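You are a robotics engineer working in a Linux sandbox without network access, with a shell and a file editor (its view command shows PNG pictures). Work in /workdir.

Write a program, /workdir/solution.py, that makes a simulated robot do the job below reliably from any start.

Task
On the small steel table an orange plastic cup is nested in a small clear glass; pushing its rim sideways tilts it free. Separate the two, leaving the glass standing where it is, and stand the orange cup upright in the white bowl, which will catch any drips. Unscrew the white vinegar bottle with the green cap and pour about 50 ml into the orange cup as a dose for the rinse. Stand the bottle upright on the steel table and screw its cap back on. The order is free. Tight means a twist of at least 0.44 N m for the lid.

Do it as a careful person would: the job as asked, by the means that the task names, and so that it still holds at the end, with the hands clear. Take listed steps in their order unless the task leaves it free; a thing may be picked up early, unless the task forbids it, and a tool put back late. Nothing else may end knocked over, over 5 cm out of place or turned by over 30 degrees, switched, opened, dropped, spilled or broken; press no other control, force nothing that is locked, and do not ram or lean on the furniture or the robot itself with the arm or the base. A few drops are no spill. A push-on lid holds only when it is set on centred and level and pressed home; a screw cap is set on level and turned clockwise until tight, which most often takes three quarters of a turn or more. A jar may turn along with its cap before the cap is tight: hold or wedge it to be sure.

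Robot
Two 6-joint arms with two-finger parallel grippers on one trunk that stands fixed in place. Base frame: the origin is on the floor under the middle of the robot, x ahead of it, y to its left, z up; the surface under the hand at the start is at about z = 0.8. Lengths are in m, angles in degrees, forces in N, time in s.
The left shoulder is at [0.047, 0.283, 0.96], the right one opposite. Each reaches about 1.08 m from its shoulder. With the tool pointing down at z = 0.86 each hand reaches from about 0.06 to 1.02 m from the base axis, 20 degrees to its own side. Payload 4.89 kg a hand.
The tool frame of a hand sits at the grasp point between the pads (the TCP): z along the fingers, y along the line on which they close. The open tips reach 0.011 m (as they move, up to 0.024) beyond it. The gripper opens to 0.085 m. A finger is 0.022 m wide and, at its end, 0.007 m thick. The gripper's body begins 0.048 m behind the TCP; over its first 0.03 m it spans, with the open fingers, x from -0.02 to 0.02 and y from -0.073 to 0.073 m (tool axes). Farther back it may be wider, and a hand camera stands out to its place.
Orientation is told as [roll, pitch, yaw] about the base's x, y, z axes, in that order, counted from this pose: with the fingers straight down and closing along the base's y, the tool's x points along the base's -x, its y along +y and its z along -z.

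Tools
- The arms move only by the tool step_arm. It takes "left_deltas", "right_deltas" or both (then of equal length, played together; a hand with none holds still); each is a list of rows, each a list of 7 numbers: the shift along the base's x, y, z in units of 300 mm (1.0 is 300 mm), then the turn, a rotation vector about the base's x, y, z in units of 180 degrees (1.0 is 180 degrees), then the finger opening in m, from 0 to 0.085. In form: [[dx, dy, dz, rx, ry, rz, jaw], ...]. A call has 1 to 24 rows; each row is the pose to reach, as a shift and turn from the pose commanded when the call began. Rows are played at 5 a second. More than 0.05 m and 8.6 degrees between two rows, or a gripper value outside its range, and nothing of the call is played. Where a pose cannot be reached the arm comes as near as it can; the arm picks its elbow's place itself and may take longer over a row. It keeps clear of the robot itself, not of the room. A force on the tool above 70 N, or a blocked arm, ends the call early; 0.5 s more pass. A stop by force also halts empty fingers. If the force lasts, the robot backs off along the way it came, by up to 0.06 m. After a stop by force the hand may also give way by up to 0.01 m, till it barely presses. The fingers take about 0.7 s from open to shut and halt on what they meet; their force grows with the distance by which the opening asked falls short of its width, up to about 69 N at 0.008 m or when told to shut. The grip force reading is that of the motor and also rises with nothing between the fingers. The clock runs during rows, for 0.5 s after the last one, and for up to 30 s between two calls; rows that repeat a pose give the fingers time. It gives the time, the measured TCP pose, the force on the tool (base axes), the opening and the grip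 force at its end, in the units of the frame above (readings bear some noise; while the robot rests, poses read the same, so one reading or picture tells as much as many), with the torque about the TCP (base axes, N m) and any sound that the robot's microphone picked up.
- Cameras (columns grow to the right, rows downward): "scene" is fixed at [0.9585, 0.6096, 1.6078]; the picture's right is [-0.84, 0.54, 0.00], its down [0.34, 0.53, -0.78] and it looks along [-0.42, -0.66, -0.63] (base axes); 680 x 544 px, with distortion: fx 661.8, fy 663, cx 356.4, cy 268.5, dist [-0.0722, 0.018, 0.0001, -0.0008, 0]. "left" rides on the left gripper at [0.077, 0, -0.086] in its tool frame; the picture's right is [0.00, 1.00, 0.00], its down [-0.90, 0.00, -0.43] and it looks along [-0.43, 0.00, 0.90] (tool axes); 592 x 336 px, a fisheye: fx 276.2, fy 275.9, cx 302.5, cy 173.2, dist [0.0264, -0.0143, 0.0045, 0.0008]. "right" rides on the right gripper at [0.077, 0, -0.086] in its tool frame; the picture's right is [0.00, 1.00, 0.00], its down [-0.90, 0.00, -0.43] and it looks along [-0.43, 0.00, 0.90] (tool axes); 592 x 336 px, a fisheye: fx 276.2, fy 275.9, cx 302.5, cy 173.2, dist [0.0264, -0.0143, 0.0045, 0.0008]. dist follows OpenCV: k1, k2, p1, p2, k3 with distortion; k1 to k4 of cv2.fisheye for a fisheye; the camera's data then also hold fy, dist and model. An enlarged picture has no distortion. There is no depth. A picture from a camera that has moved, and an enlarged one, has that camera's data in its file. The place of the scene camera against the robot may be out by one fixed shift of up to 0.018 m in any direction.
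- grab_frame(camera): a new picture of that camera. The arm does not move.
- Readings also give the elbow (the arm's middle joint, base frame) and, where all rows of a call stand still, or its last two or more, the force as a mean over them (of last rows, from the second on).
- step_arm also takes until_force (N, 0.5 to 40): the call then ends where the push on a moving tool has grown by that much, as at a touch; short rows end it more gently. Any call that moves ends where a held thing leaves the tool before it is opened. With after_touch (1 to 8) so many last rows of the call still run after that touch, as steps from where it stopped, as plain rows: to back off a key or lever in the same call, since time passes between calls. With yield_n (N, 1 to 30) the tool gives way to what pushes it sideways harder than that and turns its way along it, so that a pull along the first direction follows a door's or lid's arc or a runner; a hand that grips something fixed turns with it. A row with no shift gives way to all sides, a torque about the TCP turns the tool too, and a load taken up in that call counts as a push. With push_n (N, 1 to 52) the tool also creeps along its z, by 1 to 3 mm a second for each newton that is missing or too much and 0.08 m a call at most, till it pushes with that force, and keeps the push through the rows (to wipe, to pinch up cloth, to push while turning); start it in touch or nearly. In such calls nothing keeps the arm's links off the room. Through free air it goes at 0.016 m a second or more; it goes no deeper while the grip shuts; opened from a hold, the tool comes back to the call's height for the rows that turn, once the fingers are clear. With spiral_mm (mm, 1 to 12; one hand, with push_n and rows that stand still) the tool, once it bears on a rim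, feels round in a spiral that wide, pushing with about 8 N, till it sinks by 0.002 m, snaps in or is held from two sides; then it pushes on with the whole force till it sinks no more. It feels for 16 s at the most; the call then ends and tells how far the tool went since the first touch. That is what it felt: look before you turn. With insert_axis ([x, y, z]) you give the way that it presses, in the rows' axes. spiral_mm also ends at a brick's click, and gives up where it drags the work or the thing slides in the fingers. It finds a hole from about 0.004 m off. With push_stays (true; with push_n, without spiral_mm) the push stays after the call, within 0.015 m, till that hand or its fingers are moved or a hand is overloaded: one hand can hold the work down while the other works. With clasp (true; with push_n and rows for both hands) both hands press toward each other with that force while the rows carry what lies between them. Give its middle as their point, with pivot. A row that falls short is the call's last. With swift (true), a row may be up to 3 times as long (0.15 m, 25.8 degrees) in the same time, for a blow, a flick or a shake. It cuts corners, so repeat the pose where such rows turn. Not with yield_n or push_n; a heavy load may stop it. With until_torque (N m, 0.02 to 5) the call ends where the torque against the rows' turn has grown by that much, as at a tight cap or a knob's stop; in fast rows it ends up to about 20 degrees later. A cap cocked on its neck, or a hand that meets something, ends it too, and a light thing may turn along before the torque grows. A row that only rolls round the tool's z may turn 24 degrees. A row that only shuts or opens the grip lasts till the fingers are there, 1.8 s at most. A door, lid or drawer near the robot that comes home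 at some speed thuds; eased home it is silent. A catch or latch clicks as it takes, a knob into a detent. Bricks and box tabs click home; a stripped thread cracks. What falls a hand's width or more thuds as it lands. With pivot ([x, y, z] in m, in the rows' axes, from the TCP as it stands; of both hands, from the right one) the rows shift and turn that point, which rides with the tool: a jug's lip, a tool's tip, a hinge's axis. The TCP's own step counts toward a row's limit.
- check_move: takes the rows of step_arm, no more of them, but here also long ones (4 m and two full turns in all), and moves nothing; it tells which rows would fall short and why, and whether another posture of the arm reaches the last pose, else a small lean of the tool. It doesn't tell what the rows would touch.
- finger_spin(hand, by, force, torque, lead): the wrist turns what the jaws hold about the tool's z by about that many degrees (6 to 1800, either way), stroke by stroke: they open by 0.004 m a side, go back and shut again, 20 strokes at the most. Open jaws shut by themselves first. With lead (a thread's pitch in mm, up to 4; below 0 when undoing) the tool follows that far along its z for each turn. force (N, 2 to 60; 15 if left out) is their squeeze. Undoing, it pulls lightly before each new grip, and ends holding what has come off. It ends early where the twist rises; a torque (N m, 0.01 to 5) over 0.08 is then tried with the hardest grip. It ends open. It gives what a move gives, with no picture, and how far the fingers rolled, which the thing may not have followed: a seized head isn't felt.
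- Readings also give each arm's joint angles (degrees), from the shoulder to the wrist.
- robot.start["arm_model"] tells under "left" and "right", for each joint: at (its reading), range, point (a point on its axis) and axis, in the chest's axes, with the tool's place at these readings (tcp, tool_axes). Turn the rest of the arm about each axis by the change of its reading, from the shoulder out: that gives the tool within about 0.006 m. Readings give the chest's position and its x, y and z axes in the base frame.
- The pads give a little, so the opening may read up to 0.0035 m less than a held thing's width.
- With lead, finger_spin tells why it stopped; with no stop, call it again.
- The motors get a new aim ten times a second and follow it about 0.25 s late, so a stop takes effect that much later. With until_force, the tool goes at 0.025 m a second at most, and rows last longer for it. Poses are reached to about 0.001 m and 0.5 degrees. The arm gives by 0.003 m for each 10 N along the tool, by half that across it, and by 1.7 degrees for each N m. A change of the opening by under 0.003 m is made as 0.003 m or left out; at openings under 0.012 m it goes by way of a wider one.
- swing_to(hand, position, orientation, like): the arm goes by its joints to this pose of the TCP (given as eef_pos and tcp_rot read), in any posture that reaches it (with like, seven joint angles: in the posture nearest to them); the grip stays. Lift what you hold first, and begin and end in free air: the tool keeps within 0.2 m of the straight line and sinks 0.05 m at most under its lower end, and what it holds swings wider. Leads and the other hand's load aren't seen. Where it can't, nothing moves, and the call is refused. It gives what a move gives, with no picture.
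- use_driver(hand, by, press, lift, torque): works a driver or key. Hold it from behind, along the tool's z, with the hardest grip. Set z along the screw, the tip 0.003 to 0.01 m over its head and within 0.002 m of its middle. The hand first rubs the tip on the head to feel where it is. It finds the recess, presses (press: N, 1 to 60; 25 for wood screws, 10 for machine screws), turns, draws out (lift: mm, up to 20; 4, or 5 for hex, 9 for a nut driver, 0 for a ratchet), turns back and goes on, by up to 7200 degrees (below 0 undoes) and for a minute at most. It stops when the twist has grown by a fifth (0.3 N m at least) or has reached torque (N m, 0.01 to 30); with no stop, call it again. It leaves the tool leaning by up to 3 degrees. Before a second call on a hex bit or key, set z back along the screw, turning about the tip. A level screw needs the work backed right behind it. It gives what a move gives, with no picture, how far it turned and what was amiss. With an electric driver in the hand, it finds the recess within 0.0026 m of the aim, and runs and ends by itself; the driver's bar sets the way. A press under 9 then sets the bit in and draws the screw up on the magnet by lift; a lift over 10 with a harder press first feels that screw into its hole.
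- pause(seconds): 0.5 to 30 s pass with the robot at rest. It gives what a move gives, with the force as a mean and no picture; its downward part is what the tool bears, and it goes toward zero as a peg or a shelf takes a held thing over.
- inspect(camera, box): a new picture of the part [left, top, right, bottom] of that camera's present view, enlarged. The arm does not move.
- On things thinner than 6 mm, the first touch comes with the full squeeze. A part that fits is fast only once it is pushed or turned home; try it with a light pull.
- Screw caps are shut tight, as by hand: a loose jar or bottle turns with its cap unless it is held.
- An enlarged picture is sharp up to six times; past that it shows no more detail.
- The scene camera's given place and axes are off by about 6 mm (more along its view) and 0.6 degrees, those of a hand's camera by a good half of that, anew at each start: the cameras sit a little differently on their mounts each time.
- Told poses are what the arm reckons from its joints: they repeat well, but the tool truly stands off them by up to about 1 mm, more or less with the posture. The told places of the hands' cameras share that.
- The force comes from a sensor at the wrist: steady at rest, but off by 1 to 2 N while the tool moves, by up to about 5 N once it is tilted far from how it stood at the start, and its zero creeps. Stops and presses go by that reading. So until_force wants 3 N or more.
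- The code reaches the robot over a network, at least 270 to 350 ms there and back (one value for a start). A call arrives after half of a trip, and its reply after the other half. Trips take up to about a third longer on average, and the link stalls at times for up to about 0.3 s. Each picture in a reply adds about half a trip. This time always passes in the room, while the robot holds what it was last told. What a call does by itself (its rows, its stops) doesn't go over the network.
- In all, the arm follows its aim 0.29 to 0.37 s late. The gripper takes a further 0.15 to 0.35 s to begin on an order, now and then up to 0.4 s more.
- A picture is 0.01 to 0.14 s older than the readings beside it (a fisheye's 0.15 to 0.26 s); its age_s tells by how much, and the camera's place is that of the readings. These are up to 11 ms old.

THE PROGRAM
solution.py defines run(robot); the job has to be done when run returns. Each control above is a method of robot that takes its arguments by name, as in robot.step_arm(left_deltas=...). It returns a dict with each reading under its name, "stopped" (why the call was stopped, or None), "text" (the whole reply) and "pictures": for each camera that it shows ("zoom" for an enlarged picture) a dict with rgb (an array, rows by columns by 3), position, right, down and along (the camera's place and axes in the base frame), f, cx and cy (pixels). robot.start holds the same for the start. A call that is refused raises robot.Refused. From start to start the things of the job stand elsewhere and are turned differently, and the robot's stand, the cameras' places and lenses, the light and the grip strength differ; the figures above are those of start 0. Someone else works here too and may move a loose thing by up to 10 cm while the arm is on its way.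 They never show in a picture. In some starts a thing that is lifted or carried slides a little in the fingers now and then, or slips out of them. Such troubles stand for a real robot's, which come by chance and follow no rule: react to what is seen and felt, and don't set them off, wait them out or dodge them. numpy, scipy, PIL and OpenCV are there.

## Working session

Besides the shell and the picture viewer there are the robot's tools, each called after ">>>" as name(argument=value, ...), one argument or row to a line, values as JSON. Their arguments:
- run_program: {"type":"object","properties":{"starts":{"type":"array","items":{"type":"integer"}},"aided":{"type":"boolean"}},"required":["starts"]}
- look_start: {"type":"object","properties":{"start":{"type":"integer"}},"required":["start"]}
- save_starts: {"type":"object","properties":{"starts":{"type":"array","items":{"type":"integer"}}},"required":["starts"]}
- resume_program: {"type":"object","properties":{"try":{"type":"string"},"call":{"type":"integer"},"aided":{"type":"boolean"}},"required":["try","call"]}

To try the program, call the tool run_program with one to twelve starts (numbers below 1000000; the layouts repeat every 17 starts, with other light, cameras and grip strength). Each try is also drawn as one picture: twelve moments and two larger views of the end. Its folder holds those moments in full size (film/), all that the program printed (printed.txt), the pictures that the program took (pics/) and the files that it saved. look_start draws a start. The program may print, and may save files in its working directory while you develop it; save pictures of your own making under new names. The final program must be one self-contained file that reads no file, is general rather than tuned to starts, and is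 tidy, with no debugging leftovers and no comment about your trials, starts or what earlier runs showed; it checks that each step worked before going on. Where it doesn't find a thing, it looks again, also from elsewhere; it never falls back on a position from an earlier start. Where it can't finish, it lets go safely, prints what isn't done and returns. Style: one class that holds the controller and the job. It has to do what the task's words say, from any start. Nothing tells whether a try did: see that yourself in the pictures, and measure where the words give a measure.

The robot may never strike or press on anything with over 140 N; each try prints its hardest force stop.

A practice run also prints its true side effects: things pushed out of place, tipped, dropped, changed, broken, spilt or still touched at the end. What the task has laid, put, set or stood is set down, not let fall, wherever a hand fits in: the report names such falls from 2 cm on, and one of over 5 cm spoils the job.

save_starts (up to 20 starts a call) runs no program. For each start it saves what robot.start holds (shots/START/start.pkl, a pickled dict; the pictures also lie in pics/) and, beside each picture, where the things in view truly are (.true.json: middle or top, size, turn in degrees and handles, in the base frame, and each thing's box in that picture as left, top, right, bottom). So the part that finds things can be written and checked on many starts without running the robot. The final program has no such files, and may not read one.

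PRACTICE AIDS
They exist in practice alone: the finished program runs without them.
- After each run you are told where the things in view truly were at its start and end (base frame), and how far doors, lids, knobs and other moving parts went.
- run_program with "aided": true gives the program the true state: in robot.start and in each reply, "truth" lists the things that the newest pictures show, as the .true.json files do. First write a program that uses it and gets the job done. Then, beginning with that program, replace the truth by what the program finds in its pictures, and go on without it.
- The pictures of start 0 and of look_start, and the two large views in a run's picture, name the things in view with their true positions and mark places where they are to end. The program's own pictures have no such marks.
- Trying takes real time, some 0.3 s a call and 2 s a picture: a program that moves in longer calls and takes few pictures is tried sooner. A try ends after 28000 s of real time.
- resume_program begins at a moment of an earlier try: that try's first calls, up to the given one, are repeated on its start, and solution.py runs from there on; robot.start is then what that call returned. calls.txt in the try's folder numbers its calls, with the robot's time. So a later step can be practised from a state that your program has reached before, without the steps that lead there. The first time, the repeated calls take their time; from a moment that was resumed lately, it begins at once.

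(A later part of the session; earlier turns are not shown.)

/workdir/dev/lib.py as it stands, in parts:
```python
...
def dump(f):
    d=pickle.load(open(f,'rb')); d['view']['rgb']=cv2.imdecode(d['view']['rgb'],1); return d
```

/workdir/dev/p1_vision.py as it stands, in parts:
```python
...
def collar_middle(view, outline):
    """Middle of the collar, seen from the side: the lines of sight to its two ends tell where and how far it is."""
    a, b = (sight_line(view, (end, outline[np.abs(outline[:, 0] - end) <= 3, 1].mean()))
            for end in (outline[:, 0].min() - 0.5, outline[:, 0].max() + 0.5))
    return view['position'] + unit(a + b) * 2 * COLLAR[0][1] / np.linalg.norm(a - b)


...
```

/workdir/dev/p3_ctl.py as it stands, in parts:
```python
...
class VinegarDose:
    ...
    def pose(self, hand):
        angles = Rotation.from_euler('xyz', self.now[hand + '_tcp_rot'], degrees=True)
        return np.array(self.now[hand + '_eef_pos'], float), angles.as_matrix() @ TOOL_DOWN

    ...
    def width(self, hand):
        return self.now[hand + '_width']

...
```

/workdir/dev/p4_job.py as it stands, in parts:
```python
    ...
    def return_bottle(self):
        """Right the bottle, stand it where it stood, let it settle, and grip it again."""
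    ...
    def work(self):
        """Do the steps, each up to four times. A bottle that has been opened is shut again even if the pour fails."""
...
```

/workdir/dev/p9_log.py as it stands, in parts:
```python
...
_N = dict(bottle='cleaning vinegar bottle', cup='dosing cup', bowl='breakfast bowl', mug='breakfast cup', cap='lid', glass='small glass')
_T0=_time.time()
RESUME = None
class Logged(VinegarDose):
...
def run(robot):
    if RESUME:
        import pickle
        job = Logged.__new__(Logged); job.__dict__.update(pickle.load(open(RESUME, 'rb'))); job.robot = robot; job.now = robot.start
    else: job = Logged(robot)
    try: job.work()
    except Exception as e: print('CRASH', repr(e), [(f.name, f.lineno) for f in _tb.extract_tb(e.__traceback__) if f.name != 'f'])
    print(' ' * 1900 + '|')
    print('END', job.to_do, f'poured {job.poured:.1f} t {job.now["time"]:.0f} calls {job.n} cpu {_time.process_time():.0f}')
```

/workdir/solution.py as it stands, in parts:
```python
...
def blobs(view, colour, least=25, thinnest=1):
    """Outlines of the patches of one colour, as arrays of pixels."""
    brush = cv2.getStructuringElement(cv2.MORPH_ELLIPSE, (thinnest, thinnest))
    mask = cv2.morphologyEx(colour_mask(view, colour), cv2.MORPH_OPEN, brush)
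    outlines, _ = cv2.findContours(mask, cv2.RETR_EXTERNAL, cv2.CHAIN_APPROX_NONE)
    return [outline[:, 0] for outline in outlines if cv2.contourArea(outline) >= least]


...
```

```bash
cd /workdir && cat dev/p3_ctl.py
```

```text
# ---------------------------------------------------------------- the controller and the job

class VinegarDose:
    """Moves the arms along checked paths, keeps track of the things on the table and does the job."""

    DOSE = 50.0     # ml
    TIGHT = 0.7     # N m
    RUN_ON = 1.2    # seconds for which the stream goes on after a picture that calls for a stop
    PARK = {'left': np.array([0.42, 0.42, 1.20]), 'right': np.array([0.34, -0.30, 1.26])}

    def __init__(self, robot):
        self.robot = robot
        self.now = robot.start
        self.aim = {hand: self.pose(hand) for hand in HANDS}
        self.jaw = dict.fromkeys(HANDS, OPEN)
        self.load = dict.fromkeys(HANDS, ())
        self.error = {camera: np.zeros(6) for camera in ('scene', *HANDS)}
        self.first = {camera: self.as_view(camera, picture) for camera, picture in robot.start['pictures'].items()}
        self.mount = {}
        for hand in HANDS:
            p, rot = self.pose(hand)
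            position, axes = self.first[hand]['told']
            self.mount[hand] = (position - p) @ rot, rot.T @ axes
        self.table = None
        self.oriented = False
        self.place = {}
        self.glanced = {}                    # where the scene camera last showed each thing
        self.random = np.random.default_rng(0)
        self.holding = dict.fromkeys(HANDS)  # the name of the thing in each hand
        self.held = {}                       # for each of these: its reference point and axis, in the tool frame
        self.bias = {}                       # how far the hand's camera is out on each of these
        self.cap = 'on'                      # 'on' the bottle, on it 'askew', 'held', or 'loose' on the table
        self.grip_axes = None                # the holding hand's axes while the bottle stands
        self.tilt = None                     # how far the lifted bottle is tipped; None while it stands
        self.steepest = 0.0                  # the farthest that it has been tipped
        self.tipping = None                  # the azimuth to which it is tipped, and the hand's axes before that
        self.cup_view = None                 # a picture of the cup from where the pour is watched
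        self.dry_wall = None                 # how grey the empty cup's inner wall looks
        self.poured = 0.0
        self.to_do = [STAND_CUP, POUR, CLOSE_BOTTLE]

    # ------------------------------------------------------------ readings and motion

    def call(self, control, **arguments):
        reply = getattr(self.robot, control)(**arguments)
        if 'left_eef_pos' in reply:
            self.now = reply
        return reply

    def pose(self, hand):
        angles = Rotation.from_euler('xyz', self.now[hand + '_tcp_rot'], degrees=True)
        return np.array(self.now[hand + '_eef_pos'], float), angles.as_matrix() @ TOOL_DOWN

    def joints(self, hand):
        return np.delete(np.array(self.now[hand + '_joint angles'], float), 2)

    def wrist(self, hand):
        return 1 if self.joints(hand)[4] > 0 else -1

    def width(self, hand):
        return self.now[hand + '_width']

    def rows(self, hand, p, rot):
        shifts = (p - self.aim[hand][0]) / 0.3
        turns = Rotation.from_matrix(rot @ self.aim[hand][1].T).as_rotvec() / np.pi
        return [[*map(float, shift), *map(float, spin), float(self.jaw[hand])] for shift, spin in zip(shifts, turns)]

    def play(self, hand, p, rot, **stops):
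        """Play one pose a row. Tells why the arm stopped early, which is an error unless a stop was asked for."""
        for first in range(0, len(p), 20):
            part = p[first:first + 20], rot[first:first + 20]
            stopped = self.call('step_arm', **{hand + '_deltas': self.rows(hand, *part)}, **stops)['stopped']
            self.aim[hand] = self.pose(hand) if stopped or 'push_n' in stops else (part[0][-1], part[1][-1])
            if stopped and stops:
                return stopped
            if stopped:
                raise RuntimeError(f'the {hand} arm was stopped: {stopped}')
            if np.linalg.norm(self.pose(hand)[0] - self.aim[hand][0]) > 0.015:
                self.call('pause', seconds=0.5)
                if np.linalg.norm(self.pose(hand)[0] - self.aim[hand][0]) > 0.015:
                    self.aim[hand] = self.pose(hand)
                    raise RuntimeError(f'the {hand} arm fell short of its path')
        return None

    def follow(self, hand, path, speed=0.2, spin=36.0, rest=1, **stops):
        """Follow a path, speeding up and slowing down smoothly; speed is in m/s and spin in degrees/s."""
        p, rot = path
        turns = Rotation.from_matrix(rot[1:] @ np.swapaxes(rot[:-1], 1, 2)).as_rotvec()
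        lengths = 5 * np.maximum(np.linalg.norm(np.diff(p, axis=0), axis=1) / speed,
                                 np.degrees(np.linalg.norm(turns, axis=1)) / spin) + 1e-6
        count = int(np.ceil(lengths.sum() + (1.3 if lengths.sum() > 1 else 0)))
        pace = np.minimum(1, np.minimum(np.arange(count) + 1, count - np.arange(count)) / 2.2)
        where = np.interp(np.cumsum(pace) / pace.sum() * lengths.sum(), np.append(0, np.cumsum(lengths)), range(len(p)))
        where = np.append(where, [where[-1]] * rest)
        index = np.minimum(where.astype(int), len(p) - 2)
        part = (where - index)[:, None]
        return self.play(hand, p[index] + part * (p[index + 1] - p[index]),
                         Rotation.from_rotvec(part * turns[index]).as_matrix() @ rot[index], **stops)

    def line(self, hand, p, rot=None, **how):
        return self.follow(hand, between(self.aim[hand], (p, self.aim[hand][1] if rot is None else rot)), **how)

    def feel(self, hand, p, force=6.0, speed=0.02):
        """Go straight to p unless the hand meets something on the way; tells whether it did."""
        return self.line(hand, p, speed=speed, rest=0, until_force=force) is not None

    def set_jaw(self, hand, opening):
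        self.jaw[hand] = opening
        self.play(hand, *(np.array([part] * 2) for part in self.aim[hand]))

    def holds(self, hand):
        """Whether something keeps the fingers from the opening asked."""
        return self.width(hand) > self.jaw[hand] + 0.0015

    # ------------------------------------------------------------ planning

    def things(self, ignore=()):
        shapes = dict(bottle=(0.035, TABLE_Z + 0.14), neck=(0.022, TABLE_Z + 0.213), cup=(0.034, NESTED_RIM_Z),
                      glass=(0.038, TABLE_Z + 0.052), bowl=(0.066, BOWL_RIM[0]), mug=(0.042, MUG_RIM[0]),
                      handle=(0.072, TABLE_Z + 0.066), cap=(0.022, TABLE_Z + 0.036))
        part_of = dict(neck='bottle', handle='mug', bowl='bowl' if 'bowl' in self.place else 'cup')
        absent = {*ignore} if self.tilt is None else {*ignore, 'bottle'}
        return [post(self.place[part_of.get(name, name)], *shape) for name, shape in shapes.items()
                if part_of.get(name, name) in self.place and not {name, part_of.get(name)} & absent]

    def obstacles(self, ignore=()):
        return furniture(self.table) + self.things(ignore) + ([] if 'table' in ignore else [table_top(self.table)])

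    def balls(self, hand, q=None):
        opening = self.width(hand) if len(self.load[hand]) else self.jaw[hand]
        return padded(*robot_balls(hand, self.joints(hand) if q is None else q, opening, self.load[hand]))

    def gaps(self, hand, q, ignore=(), jaw=None, load=None, other=None):
        """Clearance of joint sets from all that is not to be ignored; by default as the hands are now."""
        if other is None and 'other arm' not in ignore:
            other = self.balls(OTHER[hand])
        if jaw is None:
            jaw = self.width(hand) if len(self.load[hand]) else self.jaw[hand]
        return clearance(hand, q, jaw, self.obstacles(ignore), self.load[hand] if load is None else load, other)

    def path_gap(self, hand, path, wrist, **scene):
        """Least clearance along paths (the last but one axis of their positions); -1 if a joint would jump."""
        q = arm_joints(hand, *path, wrist)
        smooth = (np.abs(np.diff(q, axis=-2)) < 45).all((-1, -2))
        return np.where(smooth, self.gaps(hand, np.where(smooth[..., None, None], q, np.nan), **scene).min(-1), -1)

    def route(self, hand, start, goal, wrist, level=False, tries=500, **scene):
        """A clear path between two poses, or None. With level, the tool only turns about the vertical.

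        Where no path straight across at some height is clear, trees of random legs grow from both ends until they meet.
        """
        first, last = (arm_joints(hand, *end, wrist) for end in (start, goal))
        slack = np.nan_to_num(1.5 * np.abs(out_of_range(first)))

        def room(q):
            """Clearance of joint sets; a joint that starts outside its working range may stay that far out."""
            return self.gaps(hand, q - np.clip(out_of_range(q), -slack, slack), **scene)

        ends = np.maximum(room(np.array([first, last])), -0.02)
        if ends[1] < 0:
            return None

        def leg(a, b):
            qa, qb = arm_joints(hand, *a, wrist), arm_joints(hand, *b, wrist)
            if level or not np.isfinite(qa + qb).all():
                return between(a, b, long_way=(np.abs(np.diff(arm_joints(hand, *between(a, b), wrist)[:, 5])) > 180).any())
            count = int(max(np.abs(qb - qa)[:3].max() / 1.5, np.abs(qb - qa).max() / 4)) + 2
            return arm_chain(hand, np.linspace(qa, qb, count))[:2]

        def margin(p, end, gap):
            """The margin is smaller only close to an end that has less room itself, and most so straight over it."""
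            far, aside = np.linalg.norm(p - end, axis=1), np.linalg.norm((p - end)[:, :2], axis=1)
            return np.clip(gap - 0.003 + 0.15 * np.maximum(far - 0.05, 0), np.minimum(gap - 0.003 + aside / 2, 0.01), 0.025)

        def clear(path):
            q = arm_joints(hand, *path, wrist)
            need = np.minimum(margin(path[0], start[0], ends[0]), margin(path[0], goal[0], ends[1]))
            return (np.abs(np.diff(q, axis=0)) < 45).all() and (room(q) >= need).all()

        low, high = sorted((start[0][2], goal[0][2]))
        for z in (low, high, high + 0.03, high + 0.07, high + 0.12, high + 0.18):
            a, b = ((at_height(p, max(p[2], z)), rot) for p, rot in (start, goal))
            if clear(path := joined(between(start, a), leg(a, b), between(b, goal))):
                return path
        trees = [[start]], [[goal]]
        for k in range(tries):
            near, far = trees[k % 2], trees[1 - k % 2]
            chain = near[int(len(near) * self.random.random() ** 2)]
            towards = self.random.uniform(0, 0.5) * (far[0][0][0] - chain[-1][0])
            spin = Rotation.from_rotvec(self.random.normal(0, 0.3, 3) * (UP if level else 1)).as_matrix()
            via = chain[-1][0] + towards + self.random.normal(0, 0.06, 3), spin @ chain[-1][1]
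            if not clear(leg(chain[-1], via)):
                continue
            near.append(chain + [via])
            for other in far[:1] + sorted(far[1:], key=lambda other: np.linalg.norm(other[-1][0] - via[0]))[:2]:
                if clear(leg(via, other[-1])):
                    poses = (near[-1] + other[::-1])[::-1 if k % 2 else 1]
                    return joined(*(leg(a, b) for a, b in zip(poses, poses[1:])))
        return None

    def travel(self, hand, goal, wrist=None, level=False, ignore=(), **how):
        """Go to a pose by a clear path."""
        if wrist is not None and wrist != self.wrist(hand):
            self.flip_wrist(hand, wrist)
        path = self.route(hand, self.aim[hand], goal, self.wrist(hand), level, ignore=ignore)
        if path is None:
            raise RuntimeError(f'there is no clear way for the {hand} arm')
        self.follow(hand, path, **how)

    def resting_pose(self, hand, wrist):
        if wrist > 0:
            return self.PARK[hand], TOOL_DOWN
        side = 1 if hand == 'left' else -1
        return self.PARK[hand] + (0.14, -0.08 * side, 0.0), pointing(-45 * side, 20)

    def parked_balls(self, hand):
        return self.balls(hand, arm_joints(hand, *self.resting_pose(hand, 1), 1))

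    def park(self, hand, wrist=1):
        goal = self.resting_pose(hand, wrist)
        if wrist != self.wrist(hand):
            self.flip_wrist(hand, wrist)
        elif np.linalg.norm(self.aim[hand][0] - goal[0]) > 0.03:
            self.travel(hand, goal)

    def flip_wrist(self, hand, wrist):
        """Bend the wrist to its other side, high up beside the table."""
        self.park(OTHER[hand])
        self.travel(hand, self.resting_pose(hand, -wrist))
        p, rot = self.resting_pose(hand, wrist)
        self.call('swing_to', hand=hand, position=p.tolist(),
                  orientation=Rotation.from_matrix(rot @ TOOL_DOWN).as_euler('xyz', degrees=True).tolist(),
                  like=np.insert(arm_joints(hand, p, rot, wrist), 2, 0.0).tolist())
        self.call('pause', seconds=0.5)
        self.aim[hand] = self.pose(hand)
        if self.wrist(hand) != wrist:
            raise RuntimeError(f'the {hand} wrist did not take the posture asked for')

    def effort(self, hand, q):
        """A rough cost, in degrees, of going to joint sets from where the arm is."""
        return np.nan_to_num(np.abs(q - self.joints(hand)) @ (1, 1, 1, 0.5, 0.5, 0.3), nan=1e6)

    # ------------------------------------------------------------ cameras

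    def as_view(self, camera, picture):
        axes = np.stack([picture['right'], picture['down'], picture['along']], 1)
        return corrected(dict(picture, camera=camera, told=(np.array(picture['position'], float), axes)), self.error[camera])

    def camera_at(self, camera, pose=None):
        """The model of a camera, a hand's with the hand at a pose."""
        if camera == 'scene':
            return corrected(self.first[camera], self.error[camera])
        (p, rot), (offset, axes) = pose or self.pose(camera), self.mount[camera]
        return corrected(dict(self.first[camera], told=(p + rot @ offset, rot @ axes)), self.error[camera])

    def picture(self, camera, middle=None, radius=None):
        """A new picture; with middle and radius, the enlarged part that shows that ball, if it is in view."""
        if middle is not None:
            model = self.camera_at(camera)
            rows, columns = model['rgb'].shape[:2]
            u, v = project(model, middle)
            half = radius * model['f'] / np.linalg.norm(middle - model['position'])
            frame = np.clip([u - half, v - half, u + half, v + half], 0, [columns, rows] * 2).astype(int)
            if (frame[2:] - frame[:2] > max(half, 16)).all():
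                return self.as_view(camera, self.call('inspect', camera=camera, box=frame.tolist())['pictures']['zoom'])
        if camera in HANDS:
            return self.as_view(camera, self.call('inspect', camera=camera, box=ABOVE_FINGERS)['pictures']['zoom'])
        return self.as_view(camera, self.call('grab_frame', camera=camera)['pictures'][camera])

    def look_at(self, hand, target, spot=(0.0, 0.0, 0.10), dips=(90, 75, 60, 45), avoid=None):
        """Bring the hand to where the target lies at the spot of its tool frame, in view of its camera."""
        rot, lean = overhead(dips)
        p = target - rot @ np.array(spot)
        q = arm_joints(hand, p, rot, 1)
        cost = self.effort(hand, q) + 4 * lean + np.where(self.gaps(hand, q) > 0.025, 0, 1e6)
        if avoid is not None:
            cost += 300 * np.maximum(rot[..., 0] @ avoid, 0)
        if cost.min() >= 1e6:
            raise RuntimeError(f'the {hand} hand has no place to look from')
        self.travel(hand, (p[cost.argmin()], rot[cost.argmin()]), wrist=1, rest=2)

    def fit_camera(self, camera, sightings, known=None):
        """Find how a camera sits, from sightings (picture, point as placed by that picture alone).

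        All sightings are of the cap on the standing bottle, unless known lists their true points.
        Returns the worst miss across the lines of sight.
        """
        spread = np.repeat([0.012, 0.01] if camera == 'scene' else [0.003, 0.006], 3)
        local = [(point - view['position']) @ view['axes'] for view, point in sightings]

        def misses(x):
            points = known or [at_height(sightings[0][1][:2] + x[6:], CAP_Z)] * len(sightings)
            for (view, _), seen, point in zip(sightings, local, points):
                model = corrected(view, x[:6])
                miss = (point - model['position']) @ model['axes'] - seen
                depth = miss @ unit(seen)
                yield miss - depth * unit(seen), depth, np.linalg.norm(seen)

        def misfit(x):
            return np.concatenate([x[:6] / spread, x[6:]] + [np.append(across / (0.002 * distance), depth / (0.04 * distance))
                                                             for across, depth, distance in misses(x)])

        x = least_squares(misfit, np.zeros(8), x_scale=0.003).x
        self.error[camera] = x[:6]
        return max(np.linalg.norm(across) for across, _, _ in misses(x))

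    def calibrate(self, hand):
        """Learn how a hand's camera sits on its mount, by looking at the bottle's cap from all round."""
        if self.error[hand].any() or self.cap != 'on':
            return
        self.park(OTHER[hand])
        for _ in range(3):
            self.locate(hand, 'bottle')
            rot, lean = overhead((90, 75, 60))
            stations = [((0, 0, 0.05), -80), ((0.05, 0.04, 0.13), -40), ((0, 0, 0.05), 0), ((0, 0, 0.05), 80)]
            rots = np.stack([rot @ turn(UP, roll) for _, roll in stations], 1)
            spots = np.array([spot for spot, _ in stations])
            p = self.place['bottle'] - (rots @ spots[..., None])[..., 0]
            q = arm_joints(hand, p, rots, 1)
            usable = (self.gaps(hand, q).min(1) > 0.012) & (np.ptp(q[..., 5], axis=1) < 200)
            best = np.argmin(self.effort(hand, q[:, 0]) + 8 * lean + np.where(usable, 0, 1e7))
            if not usable[best]:
                return
            sightings = []
            for pose in zip(p[best], rots[best]):
                self.travel(hand, pose, spin=40, rest=2)
                seen = self.sight(self.picture(hand, self.place['bottle'], 0.036), 'bottle', 0.02)
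                if seen is None:
                    break
                sightings.append((seen['view'], seen['free']))
            if len(sightings) == len(stations) and self.fit_camera(hand, sightings) < 0.001:
                self.place['bottle'] = self.sight(corrected(seen['view'], self.error[hand]), 'bottle', 0.03)['place']
                return
            self.error[hand] = np.zeros(6)
        raise RuntimeError(f"the {hand} camera's pictures of the cap do not agree")

    # ------------------------------------------------------------ finding things

    def on_table(self, p):
        return (np.abs(p[..., :2] - self.table[:2]) < TABLE_HALF + 0.005).all(-1)

    def under_cup(self):
        """What the cup stands in or on. Once it stands in the bowl, the two share one place."""
        if 'glass' not in self.place:
            return 'glass'
        if 'bowl' not in self.place:
            return 'bowl'
        cup = self.place.get('cup', UP)
        return next((name for name in ('glass', 'bowl') if apart(self.place[name], cup) < 0.03), 'table')

    def sight(self, view, name, within=None):
        """Where a picture shows a thing, anywhere on the table or within so much of its known place; or None."""
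        def accept(p):
            if within is None:
                return self.on_table(p)
            return np.linalg.norm((p - self.place[name])[..., :2], axis=-1) < within

        if name == 'bottle' and self.cap in ('on', 'askew'):
            return find_coloured(view, 'green', CAP_ON_BOTTLE, CAP_Z, accept)
        if name == 'bottle':
            return find_coloured(view, 'green', COLLAR, TABLE_Z + COLLAR_HEIGHT, accept)
        if name == 'cap':
            return find_coloured(view, 'green', CAP, LAID_CAP_Z, accept)
        z, radius, least = dict(bowl=(*BOWL_RIM, 0.45 if within is None else 0.28), mug=(*MUG_RIM, 0.6),
                                cup=(CUP_RIM_Z[self.under_cup()], CUP_RADIUS, 1.25))[name]
        if within is None:
            grid = level_grid(self.table, TABLE_HALF + 0.05, 0.002, z)
        else:
            grid = level_grid(self.place[name], [within + radius + 0.014] * 2, max(radius / 70, within / 80), z)
        scores = rim_scores(view, grid, radius, name == 'cup')
        if name == 'cup':
            scores += mouth_scores(view, grid, radius)
        if within is None:
            scores *= self.on_table(grid)
        if name == 'mug':
            for other, room in (('cup', 0.06), ('glass', 0.06), ('bowl', 0.09), ('bottle', 0.09)):
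                if other in self.place:
                    scores *= np.linalg.norm((grid - self.place[other])[..., :2], axis=-1) > room
        place, score = peak(scores, grid)
        rival = (scores * (np.linalg.norm(grid - place, axis=-1) > 0.025)).max()
        if score < max(least, rival + 0.15) or not accept(place):
            return None
        return dict(place=place, free=place, score=score - (name == 'cup'), view=view)

    def note(self, views, names):
        """Take each thing's place from the picture that shows it best; tells which were seen."""
        seen = []
        for name in names:
            found = [f for f in (self.sight(view, name) for view in views) if f is not None]
            if found:
                self.place[name] = max(found, key=lambda f: f['score'] - 0.5 * (f['view']['camera'] == 'scene')
                                       - 0.5 * np.linalg.norm(f['place'] - f['view']['position']))['place']
                seen.append(name)
        return seen

    def survey(self, hand, names):
        """Look down on the table part by part with a hand's camera, until all these things are found."""
        missing = list(names)
        for x in (0.0, 0.2, -0.2, 0.1, -0.1):
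            self.look_at(hand, self.table + (x, 0, 0), spot=(0.0, 0.0, 0.33))
            seen = self.note([self.picture(hand)], missing)
            missing = [name for name in missing if name not in seen]
            if not missing:
                return

    def peek(self, hand, name):
        """Look closely at a thing's known place from where the hand is; gives the sighting, if the thing is there."""
        size = dict(bottle=0.02, cap=0.02, cup=0.04, bowl=0.068)[name]
        seen = self.sight(self.picture(hand, self.place[name], size + 0.02), name, 0.02)
        if seen is not None:
            self.place[name] = seen['place']
        return seen

    def spot(self, hand, name, within):
        """Look for a thing from where the hand is; tells whether it is within so much of its known place."""
        expected = self.place[name]
        if self.peek(hand, name) is None and not self.note([self.picture(hand)], [name]):
            self.glance(name)
            return False
        return apart(self.place[name], expected) < within

    def locate(self, hand, name):
        """Find a thing from close by, following it if it has been moved."""
        for attempt in range(6):
            expected = self.place[name]
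            side = heading(120 * attempt) if attempt else None
            self.look_at(hand, expected, spot=(0.02, 0.0, 0.17 if name == 'bowl' else 0.11), avoid=side)
            if self.spot(hand, name, 0.02):
                return
            if attempt and apart(self.place[name], expected) < 0.001:
                self.survey(hand, [name])
        raise RuntimeError(f'the {name} is not to be found')

    def glance(self, *names):
        """Follow with the scene camera any of these things that has been moved a little way.

        That camera is the less exact, so a sighting that only repeats its last one does not overrule a hand's.
        It cannot make out the collar of the open bottle.
        """
        view = self.picture('scene')
        for name in names:
            if name in self.held or name not in self.place or name == 'bottle' and self.cap != 'on':
                continue
            seen = self.sight(view, name)
            if seen is not None and seen['score'] > 0.6:
                place = seen['place']
                if 0.025 < apart(place, self.place[name]) < 0.13 and apart(place, self.glanced.get(name, UP)) > 0.025:
                    self.place[name] = place
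                self.glanced[name] = place

    def calibrate_scene(self):
        """Learn how the scene camera sits from the things that a hand's camera has placed; gives its picture."""
        scene, pairs = self.picture('scene'), []
        for name in ('cup', 'bottle', 'bowl'):
            view, error = corrected(scene, self.error['scene']), self.error['scene']
            seen = self.sight(view, name, 0.04 if pairs else 0.12)
            if seen is not None:
                pairs.append(((view, seen['free']), self.place[name]))
                if self.fit_camera('scene', *zip(*pairs)) > 0.008:
                    pairs.pop()
                    self.error['scene'] = error
        return corrected(scene, self.error['scene'])

    def get_bearings(self):
        """Find the table and the things on it, and calibrate the right hand's camera and the scene camera."""
        needed = ('bottle', 'cup', 'bowl')
        views = list(self.first.values())
        self.table = find_table(views)
        self.note(views, needed + ('mug',))
        self.park('left')
        if missing := [name for name in needed if name not in self.place]:
            self.note([self.picture('scene')], missing)
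        if missing := [name for name in needed if name not in self.place]:
            self.survey('right', missing)
        if missing := [name for name in needed if name not in self.place]:
            raise RuntimeError(f'the {missing[0]} is not to be found')
        self.calibrate('right')
        self.locate('right', 'cup')
        self.locate('right', 'bowl')
        self.park('right')
        scene = self.calibrate_scene()
        self.table = find_table([scene] + [self.first[hand] for hand in HANDS])
        self.note([scene], ['mug'])
        if 'mug' not in self.place:
            self.survey('left', ['mug'])
        self.oriented = True
```

```bash
cd /workdir && for s in 20 112 116 117 118; do echo == $s; grep 'hold bottle' runs/021_start$s/printed.txt | awk '{print}' | sed -E 's/ +/ /g' | sed -E 's/w ([0-9.]+) \[[^]]*\] \[[^]]*\]/w \1/' | grep -E '\[0. 0. 0.\]|tilt (7|8)[0-9]\.' | cut -c1-170; done
```

```text
== 20
[75 166 r393] hold bottle [0. 0. 0.] w 0.0647 tilt 0.0 err [ 1.1 -0.6 0.1] true tilt 0 true in tool [-6. 0.7 -0.3]
[108 200 r524] hold bottle [-0.2 0. 8.2] w 0.0644 tilt 72.5 err [1.6 0.1 0.1] true tilt 73 true in tool [-7.1 0.8 -0.4]
[125 231 r606] hold bottle [0. 0. 0.] w 0.0647 tilt 0.0 err [ 0.1 -0.9 0. ] true tilt 0 true in tool [-6. 0.7 0.5]
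[144 256 r690] hold bottle [-0.5 0. 11.2] w 0.0647 tilt 75.0 err [1.2 0.7 0.3] true tilt 75 true in tool [-7.5 1.4 0. ]
[161 288 r772] hold bottle [0. 0. 0.] w 0.0647 tilt 0.0 err [ 0.1 -0.9 0. ] true tilt 0 true in tool [-6.3 1. 0.6]
[173 307 r838] hold bottle [0.1 0. 9.5] w 0.0647 tilt 72.1 err [1. 0.2 1.1] true tilt 72 true in tool [-7.7 0.9 0.3]
[190 339 r919] hold bottle [0. 0. 0.] w 0.0644 tilt 0.0 err [ 0.1 -0.9 0. ] true tilt 0 true in tool [-6.1 1.2 1.3]
[202 358 r988] hold bottle [-0. 0. 9.2] w 0.0644 tilt 72.2 err [1.8 0.9 0.4] true tilt 72 true in tool [-7.7 1.8 0.4]
== 112
[80 179 r444] hold bottle [0. 0. 0.] w 0.0657 tilt 0.1 err [-1.7 -0. -0.1] true tilt 0 true in tool [-6.4 -0.2 0.2]
[97 204 r511] hold bottle [0. 0. 0.] w 0.0653 tilt 0.0 err [-0.5 -0.8 0. ] true tilt 0 true in tool [-5.9 0.4 0.3]
[131 242 r656] hold bottle [-0.6 0. 2.7] w 0.0653 tilt 72.9 err [-1.2 -1.2 -0.9] true tilt 73 true in tool [-6.7 0.6 -0.9]
[138 247 r681] hold bottle [-1.5 0. 6.6] w 0.0653 tilt 77.8 err [-1.1 -1.1 -0.3] true tilt 78 true in tool [-6.8 0.2 -0.5]
[145 253 r723] hold bottle [-2.1 0. 7.7] w 0.0653 tilt 81.8 err [-1.1 -2.2 -0.9] true tilt 82 true in tool [-7.7 0.6 -1.2]
[152 259 r781] hold bottle [-1.7 0. 7.9] w 0.0653 tilt 86.2 err [-1.2 -1.3 -1.2] true tilt 87 true in tool [-7. 0.8 -1. ]
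[170 295 r911] hold bottle [0. 0. 0.] w 0.0644 tilt 0.0 err [-3.5 -4.8 0. ] true tilt 0 true in tool [-7. 0.8 -5.6]
[183 318 r999] hold bottle [-1.6 0. 6.7] w 0.0644 tilt 82.9 err [-4.1 -3.9 -2.3] true tilt 83 true in tool [-8.5 0.8 -5.6]
[190 323 r1074] hold bottle [-1.2 0. 6.5] w 0.0644 tilt 87.3 err [-5.4 -3.1 -2.4] true tilt 87 true in tool [-7.4 0.6 -6.3]
== 116
[80 177 r434] hold bottle [0. 0. 0.] w 0.0657 tilt 0.0 err [ 1.4 -1.4 -0.1] true tilt 0 true in tool [-6.2 0.2 0.8]
[150 288 r764] hold bottle [0. 0. 0.] w 0.0653 tilt 0.0 err [ 0.4 -2.3 0. ] true tilt 0 true in tool [-6.2 -0.3 0.6]
[178 338 r917] hold bottle [0. 0. 0.] w 0.0653 tilt 0.0 err [ 0.4 -2.3 0. ] true tilt 0 true in tool [-6.3 -0.2 0.5]
== 117
[81 188 r458] hold bottle [0. 0. 0.] w 0.0635 tilt 0.0 err [ 0. -0.1 -0.1] true tilt 0 true in tool [-6.2 0.5 0.7]
[110 240 r630] hold bottle [0. 0. 0.] w 0.0633 tilt 0.5 err [-0.1 -0.2 0.5] true tilt 1 true in tool [-6.9 0.5 0.4]
[118 255 r663] hold bottle [0. 0. 0.] w 0.0633 tilt 0.0 err [ 0.1 -1.1 0. ] true tilt 0 true in tool [-5.9 0.5 0. ]
[155 323 r864] hold bottle [0. 0. 0.] w 0.0635 tilt 0.0 err [ 0.1 -1.1 0. ] true tilt 0 true in tool [-6. 0.9 0. ]
[185 385 r1037] hold bottle [0. 0. 0.] w 0.0633 tilt 0.0 err [ 0.1 -1.1 0. ] true tilt 0 true in tool [-6.3 1. -0.8]
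== 118
[82 182 r426] hold bottle [0. 0. 0.] w 0.0653 tilt 0.0 err [ 1.7 -0.1 0. ] true tilt 0 true in tool [-5.6 0.4 1.9]
[116 219 r561] hold bottle [-0.5 0. 5.9] w 0.0653 tilt 72.5 err [ 1.3 0.2 -0. ] true tilt 73 true in tool [-6.2 -0.2 1.9]
[123 225 r584] hold bottle [-1. 0. 7.2] w 0.0653 tilt 77.3 err [ 0.8 0.2 -0.6] true tilt 77 true in tool [-5.9 0.1 1.3]
[130 230 r614] hold bottle [-1. 0. 9.5] w 0.0653 tilt 81.8 err [1.4 0.4 0.2] true tilt 82 true in tool [-6.1 -0.4 2.2]
[147 264 r720] hold bottle [0. 0. 0.] w 0.0653 tilt 0.0 err [2.7 0.9 0. ] true tilt 0 true in tool [-5.9 0.1 3.6]
[160 285 r800] hold bottle [-1.3 0. 9. ] w 0.0653 tilt 78.6 err [ 2.7 1.7 -0. ] true tilt 78 true in tool [-5.8 0.2 4.1]
[177 318 r888] hold bottle [0. 0. 0.] w 0.0653 tilt 0.0 err [3.7 0.9 0. ] true tilt 0 true in tool [-6.1 0.6 5.3]
[190 340 r962] hold bottle [-1.2 0. 8.7] w 0.0653 tilt 78.4 err [ 3.3 1.8 -0.5] true tilt 78 true in tool [-6.4 0.7 5.6]
[207 373 r1070] hold bottle [0. 0. 0.] w 0.0653 tilt 0.0 err [4.7 2.9 0. ] true tilt 0 true in tool [-5.6 -0.1 7.8]
[220 394 r1149] hold bottle [-1.3 0. 9. ] w 0.0653 tilt 78.8 err [3.9 2.7 0.6] true tilt 78 true in tool [-6. 0.1 7.4]
```

```bash
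cd /workdir && cat dev/lib.py mont.py; cat > dev/e7.py <<'E'
import sys; sys.path.insert(0,'/workdir'); sys.path.insert(0,'/workdir/dev')
from solution import *
from lib import *
ims=[]
for f in sys.argv[1:]:
    d=dump(f); v=d['view']; im=v['rgb'].copy()
    for o in blobs(v,'green',1400,7): cv2.polylines(im,[o.reshape(-1,1,2)],True,(255,0,0),1)
    ims.append(cv2.resize(im,(480,480)))
while len(ims)%3: ims.append(np.zeros_like(ims[0]))
cv2.imwrite('m.png',cv2.cvtColor(np.vstack([np.hstack(ims[i:i+3]) for i in range(0,len(ims),3)]),cv2.COLOR_RGB2BGR))
E
python dev/e7.py runs/021_start110/d{081,101,108,115,146,153}_bottle.pkl
```

```text
import sys,pickle,json,time,glob
for f in('p0_head','p1_vision','p2_arm'): exec(open(f'/workdir/dev/{f}.py').read())
np.set_printoptions(precision=4,suppress=True,linewidth=200)
def mk(p):
    ax=np.stack([p['right'],p['down'],p['along']],1); return dict(p,axes=ax,position=np.array(p['position']),told=(np.array(p['position']),ax))
def load(png):
    return mk(dict(json.load(open(png[:-4]+'.json')),rgb=cv2.imread(png)[...,::-1].copy()))
def dump(f):
    d=pickle.load(open(f,'rb')); d['view']['rgb']=cv2.imdecode(d['view']['rgb'],1); return d
import sys
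from PIL import Image, ImageDraw
def mont(out,files,cols=3,w=None):
    ims=[Image.open(f).convert('RGB') for f in files]
    if w: ims=[i.resize((w,int(i.height*w/i.width))) for i in ims]
    W=max(i.width for i in ims);H=max(i.height for i in ims)
    rows=(len(ims)+cols-1)//cols
    m=Image.new('RGB',(W*min(cols,len(ims)),H*rows))
    for k,i in enumerate(ims):
        ImageDraw.Draw(i).text((3,3),'/'.join(files[k].split('/')[-3::2]),fill=(255,0,0))
        m.paste(i,((k%cols)*W,(k//cols)*H))
    m.save(out)
if __name__=='__main__':
    mont(sys.argv[1],sys.argv[4:],int(sys.argv[2]),int(sys.argv[3]))
```

View /workdir/m.png

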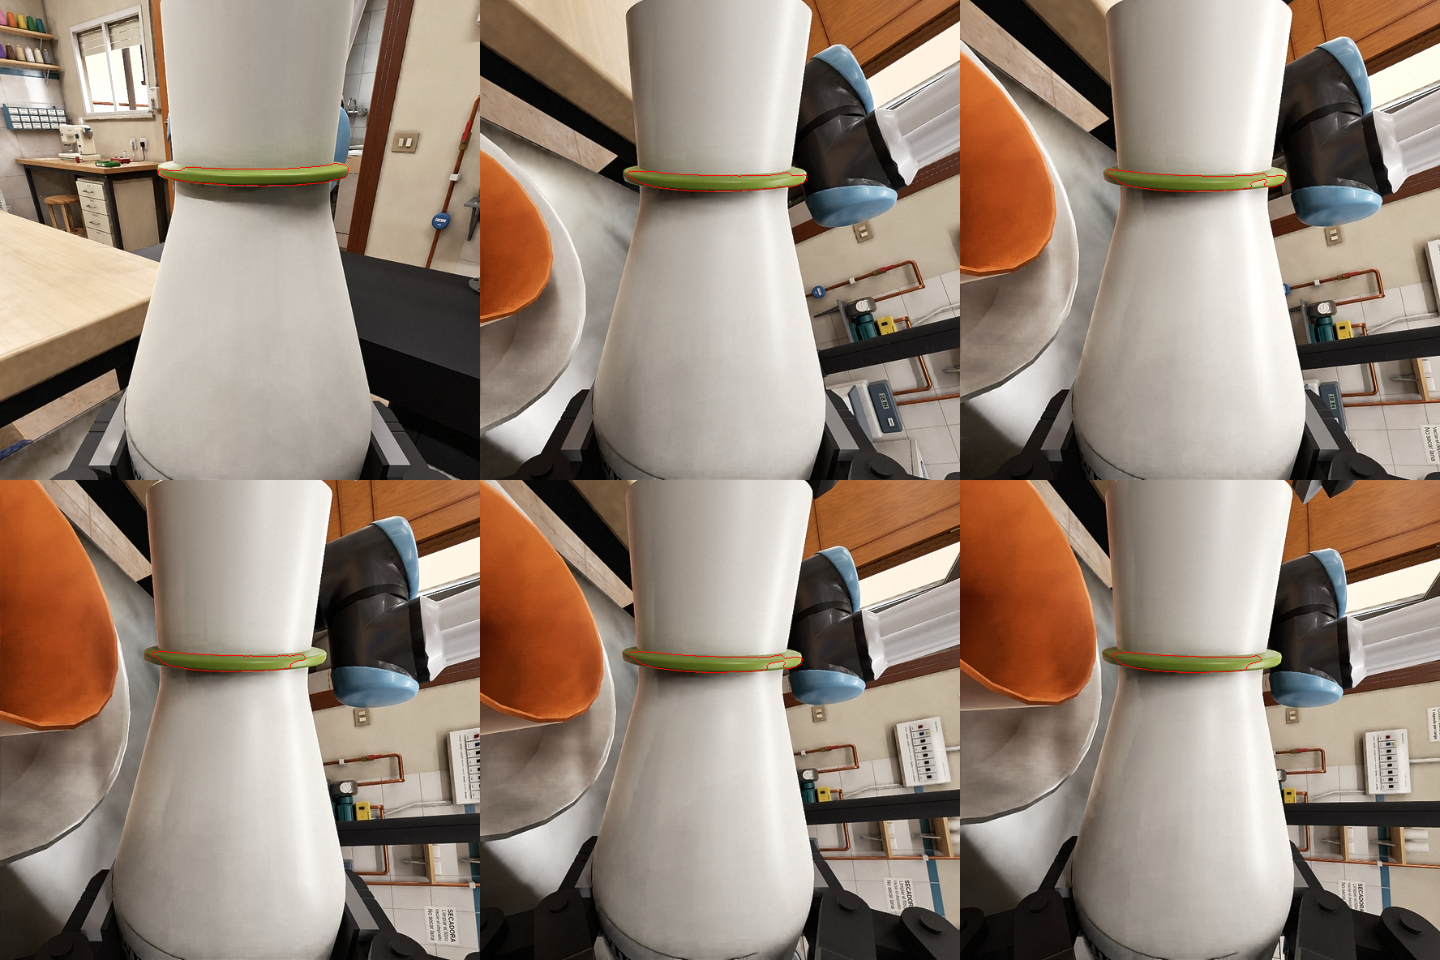

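```bash
cd /workdir && cat > dev/e8.py <<'E'
import sys; sys.path.insert(0,'/workdir/dev')
from lib import *
def mask(view,sat,lo=28):
    smooth = cv2.GaussianBlur(view['rgb'], (0, 0), 1.2)
    h,s,v = cv2.split(cv2.cvtColor(smooth, cv2.COLOR_RGB2HSV))
    return ((h>lo)&(h<54)&(s>sat)&(v>24)).astype(np.uint8)
def bl(view,sat,close,thin,least=1400):
    m=mask(view,sat)
    if close: m=cv2.morphologyEx(m,cv2.MORPH_CLOSE,np.ones((1,close),np.uint8))
    m=cv2.morphologyEx(m,cv2.MORPH_OPEN,cv2.getStructuringElement(cv2.MORPH_ELLIPSE,(thin,thin)))
    o,_=cv2.findContours(m,cv2.RETR_EXTERNAL,cv2.CHAIN_APPROX_NONE)
    return [x[:,0] for x in o if cv2.contourArea(x)>=least]
V={'old':(80,0,7),'s60':(60,0,7),'s50':(50,0,7),'s40':(40,0,7),'s80t3':(80,0,3),'s60t3':(60,0,3),'s80c':(80,61,5),'s60c':(60,41,5)}
R={k:{} for k in V}
for f in sorted(glob.glob('runs/021_*/d*_bottle.pkl')):
    d=dump(f); v=d['view']; p,rot=d['pose']; o,a=d['held']; t=d['truth']['bottle']
    if t is None: continue
    true=(np.array(t['centre'])-p)@rot+0.081*a
    for k,par in V.items():
        c=[(collar_middle(v,x)-p)@rot for x in bl(v,*par)]
        c=[x-true for x in c if (np.abs(x-true)<(0.045,0.008,0.022)).all()]
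        R[k].setdefault(f.split('/')[1],[]).append((min(c,key=np.linalg.norm)*1000 if c else np.full(3,np.nan),t['tilt'],f))
print(v['rgb'].shape)
for k in V:
    dev=[];print(k,end=' ')
    for run,L in R[k].items():
        e=np.array([x[0] for x in L]); m=np.nanmedian(e,0); dev.append(e-m); print(np.round(m[[0,2]],1),end='')
    dev=np.concatenate(dev); print('\n   n',len(dev),'miss',np.isnan(dev[:,0]).sum(),'max',np.nanmax(np.abs(dev),0),'p95',np.nanpercentile(np.abs(dev),95,axis=0))
E
OMP_NUM_THREADS=1 python dev/e8.py
```

```text
(592, 592, 3)
old [-1.3  2.5][-3.2  3.6][ 0.8 -1. ][-2.4  0.8][-0.3 -0.3][ 1.6 -4.6][0.2 1.1][1.6 2.4][-0.   0.1][0.2 0.5][-0.4  2. ][5.4 2.4]
   n 259 miss 0 max [ 1.9908  3.1873 18.4399] p95 [1.0538 1.9441 9.5829]
s60 [-1.3  2.5][-3.   3.2][ 0.9 -1. ][-2.4  0.3][-0.2 -0.3][ 1.7 -5. ][0.3 0.8][1.8 2.2][ 0.2 -0.5][0.4 0.2][-0.3  1.8][5.4 2.4]
   n 259 miss 0 max [ 1.9351  2.562  11.4095] p95 [1.1055 1.7197 7.0141]
s50 [-1.3  2.5][-2.9  2.7][ 0.9 -1. ][-2.2  0.2][-0.2 -0.3][ 1.7 -5.1][0.3 0.8][1.8 1.9][ 0.4 -0.6][0.6 0. ][-0.3  1.8][5.4 2.4]
   n 259 miss 0 max [ 2.1198  2.562  11.4095] p95 [1.1753 1.7444 7.1257]
s40 [-1.3  2.5][-3.2  0.7][ 0.9 -1. ][-1.4 -2.3][-0.2 -0.3][ 1.8 -5.3][0.3 0.5][1.9 1.9][ 0.4 -0.6][0.6 0. ][-0.3  1.8][5.4 2.4]
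   n 259 miss 0 max [ 3.4137  3.8499 17.1446] p95 [1.3445 1.8773 8.7095]
s80t3 [-1.3  2.2][-3.1  3.6][ 0.9 -1.2][-2.3  0.6][-0.2 -0.3][ 1.8 -4.9][0.3 1.1][1.6 2.1][ 0.1 -0.2][0.4 0. ][-0.3  1.5][5.4 2.2]
   n 259 miss 0 max [2.0026 2.4016 9.6473] p95 [0.9993 1.6189 6.2716]
s60t3 [-1.3  2.2][-3.   3.2][ 1.  -1.2][-2.3  0.3][-0.2 -0.3][ 1.8 -5.3][0.4 0.8][1.8 1.9][ 0.4 -0.6][ 0.6 -0.1][-0.2  1.4][5.4 2.2]
   n 259 miss 0 max [ 1.9417  2.4234 12.033 ] p95 [1.0453 1.6415 6.5587]
s80c [-1.3  2.2][-3.2  3.6][ 0.9 -1.1][-2.3  0.8][-0.2 -0.3][ 1.6 -4.7][0.3 1.1][1.7 2.4][ 0.1 -0.1][0.5 0.1][-0.3  1.5][5.5 2.4]
   n 259 miss 3 max [ 2.0282  4.711  24.1646] p95 [1.0691 1.8521 7.9165]
s60c [-1.3  2.2][-3.   3.2][ 1.  -1.1][-2.  -0.4][-0.2 -0.3][ 1.7 -5. ][0.3 0.8][2.  1.3][ 0.3 -0.5][ 0.7 -0. ][-0.2  1.3][5.6 2.4]
   n 259 miss 6 max [ 2.9579  5.0114 24.3891] p95 [1.1133 1.8335 8.0005]
```

```bash
cd /workdir && cat >> dev/e8.py <<'E'
k='s80t3'; bad=[]
for run,L in R[k].items():
    e=np.array([x[0] for x in L]); m=np.nanmedian(e,0)
    bad+=[(abs(x[0][2]-m[2]),np.round(x[0]-m,1),x[1],x[2]) for x in L]
bad.sort(key=lambda b:-b[0]); seen=set(); out=[]
for b in bad:
    r=b[3].split('/')[1]
    if r not in seen: seen.add(r); print(b[1:]); out.append(b[3])
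ims=[]
for f in out[:6]:
    v=dump(f)['view']; im=v['rgb'].copy()
    for o in bl(v,80,0,3): cv2.polylines(im,[o.reshape(-1,1,2)],True,(255,0,0),1)
    ims.append(cv2.resize(im[120:320,120:470],None,fx=2,fy=2))
cv2.imwrite('m.png',cv2.cvtColor(np.vstack([np.hstack(ims[i:i+2]) for i in range(0,6,2)]),cv2.COLOR_RGB2BGR))
E
OMP_NUM_THREADS=1 python dev/e8.py | tail -12
```

```text
(array([-0.6,  2.3,  9.6]), 82, 'runs/021_start118/d130_bottle.pkl')
(array([0.7, 2.4, 9.2]), 72, 'runs/021_start20/d173_bottle.pkl')
(array([-0.7,  2. ,  7.3]), 87, 'runs/021_start112/d152_bottle.pkl')
(array([-1.6,  2.1,  6.7]), 82, 'runs/021_start111/d120_bottle.pkl')
(array([-1. ,  1.2,  6.1]), 85, 'runs/021_start106/d148_bottle.pkl')
(array([-1. ,  0. ,  5.8]), 86, 'runs/021_start109/d129_bottle.pkl')
(array([-0.6,  1. ,  5.1]), 86, 'runs/021_start115/d124_bottle.pkl')
(array([-0.9,  0.3, -4.9]), 3, 'runs/021_start113/d171_bottle.pkl')
(array([-0.7,  1.3,  4.8]), 86, 'runs/021_start114/d135_bottle.pkl')
(array([-1.4,  0.5, -3.5]), 3, 'runs/021_start110/d223_bottle.pkl')
(array([-0.2, -0.2,  3.1]), 61, 'runs/021_start116/d190_bottle.pkl')
(array([ 0.3, -0.2,  2. ]), 1, 'runs/021_start117/d108_bottle.pkl')
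```

View /workdir/m.png

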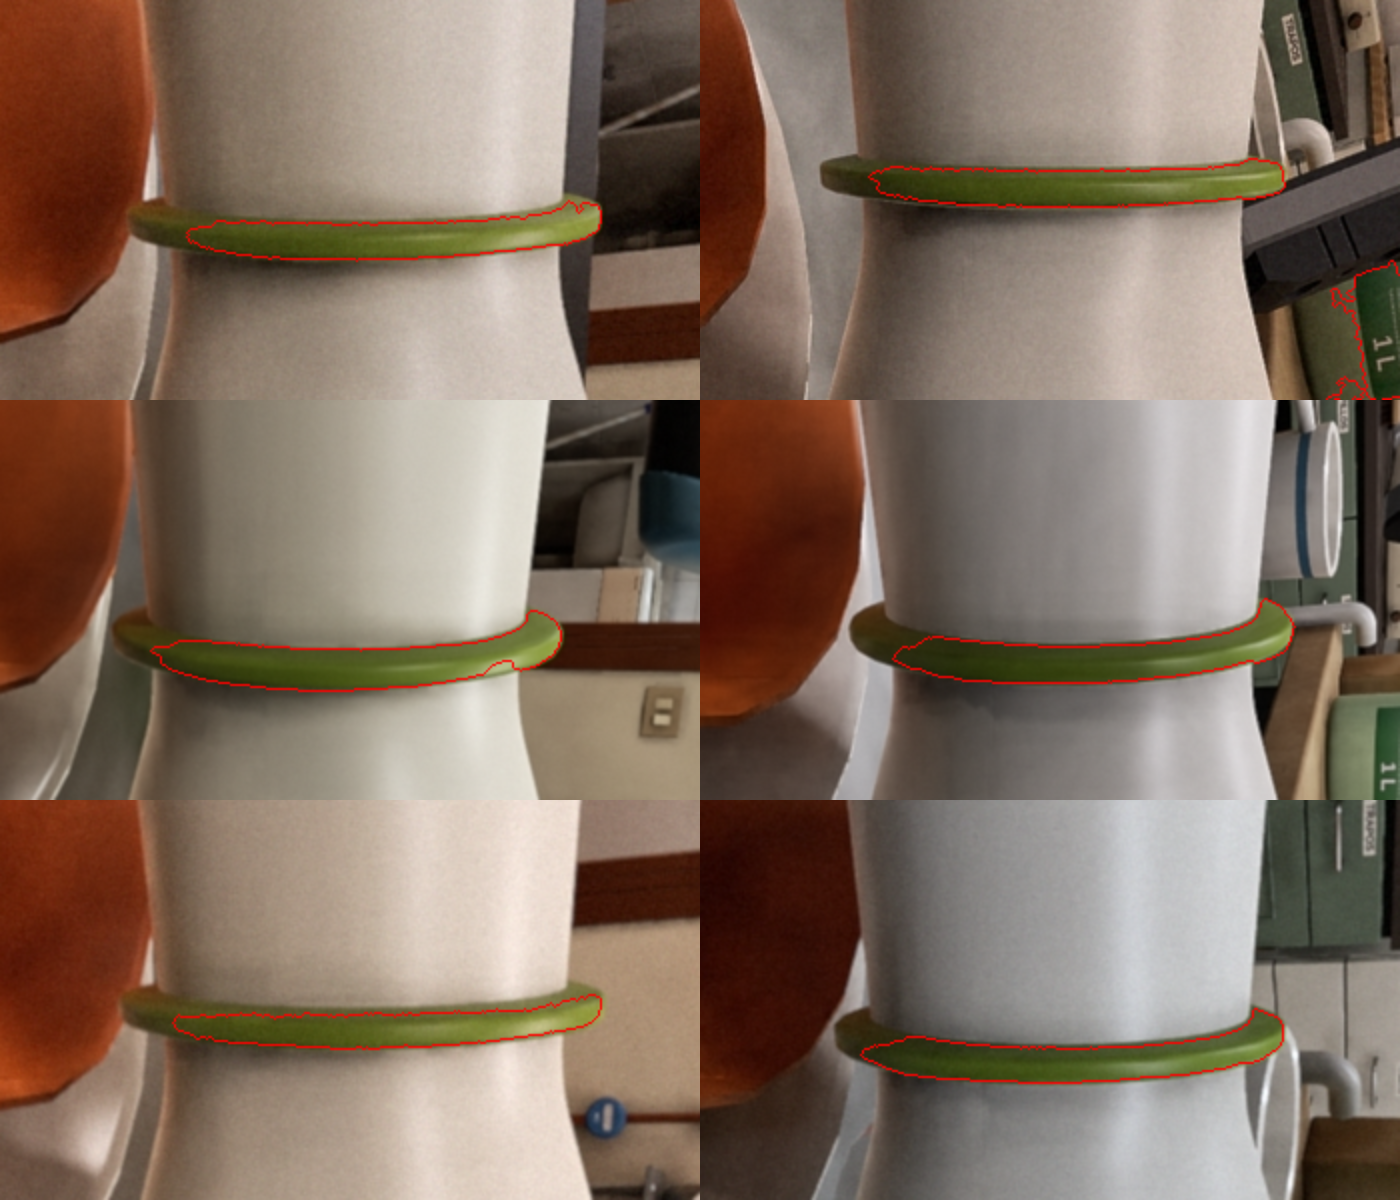

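```bash
cd /workdir && cat build.sh && python - <<'E'
s=open('dev/p9_log.py').read().replace("RESUME = None","RESUME = '/workdir/runs/021_start110/s120.pkl'")
s=s.replace("    try: job.work()","""    oc = job.call
    def c2(control, **k):
        r = oc(control, **k)
        if control == 'step_arm' and job.n >= 125:
            g = robot.grab_frame(camera='scene'); t = [t for t in g['truth'] if t['name'] == _N['bottle']][0]; p, R = job.pose('left')
            print(job.n, 'tcp', p, job.now['left_tcp_rot'], 'w', job.width('left'), 'F', job.now['left_contact_force'], 'bottle', t['centre'], t['tilt'], np.round((t['centre'] - p) @ R * 1000, 1))
        return r
    job.call = c2
    try: job.return_bottle()""")
open('dev/p9_x.py','w').write(s)
E
./build.sh dev/p9_x.py
```

```text
#!/bin/bash
cd /workdir; cat dev/p0_head.py dev/p1_vision.py dev/p2_arm.py dev/p3_ctl.py dev/p4_job.py "$@" > solution.py; python3 -c "import ast;ast.parse(open('solution.py').read())"; wc -l solution.py
1904 solution.py
```

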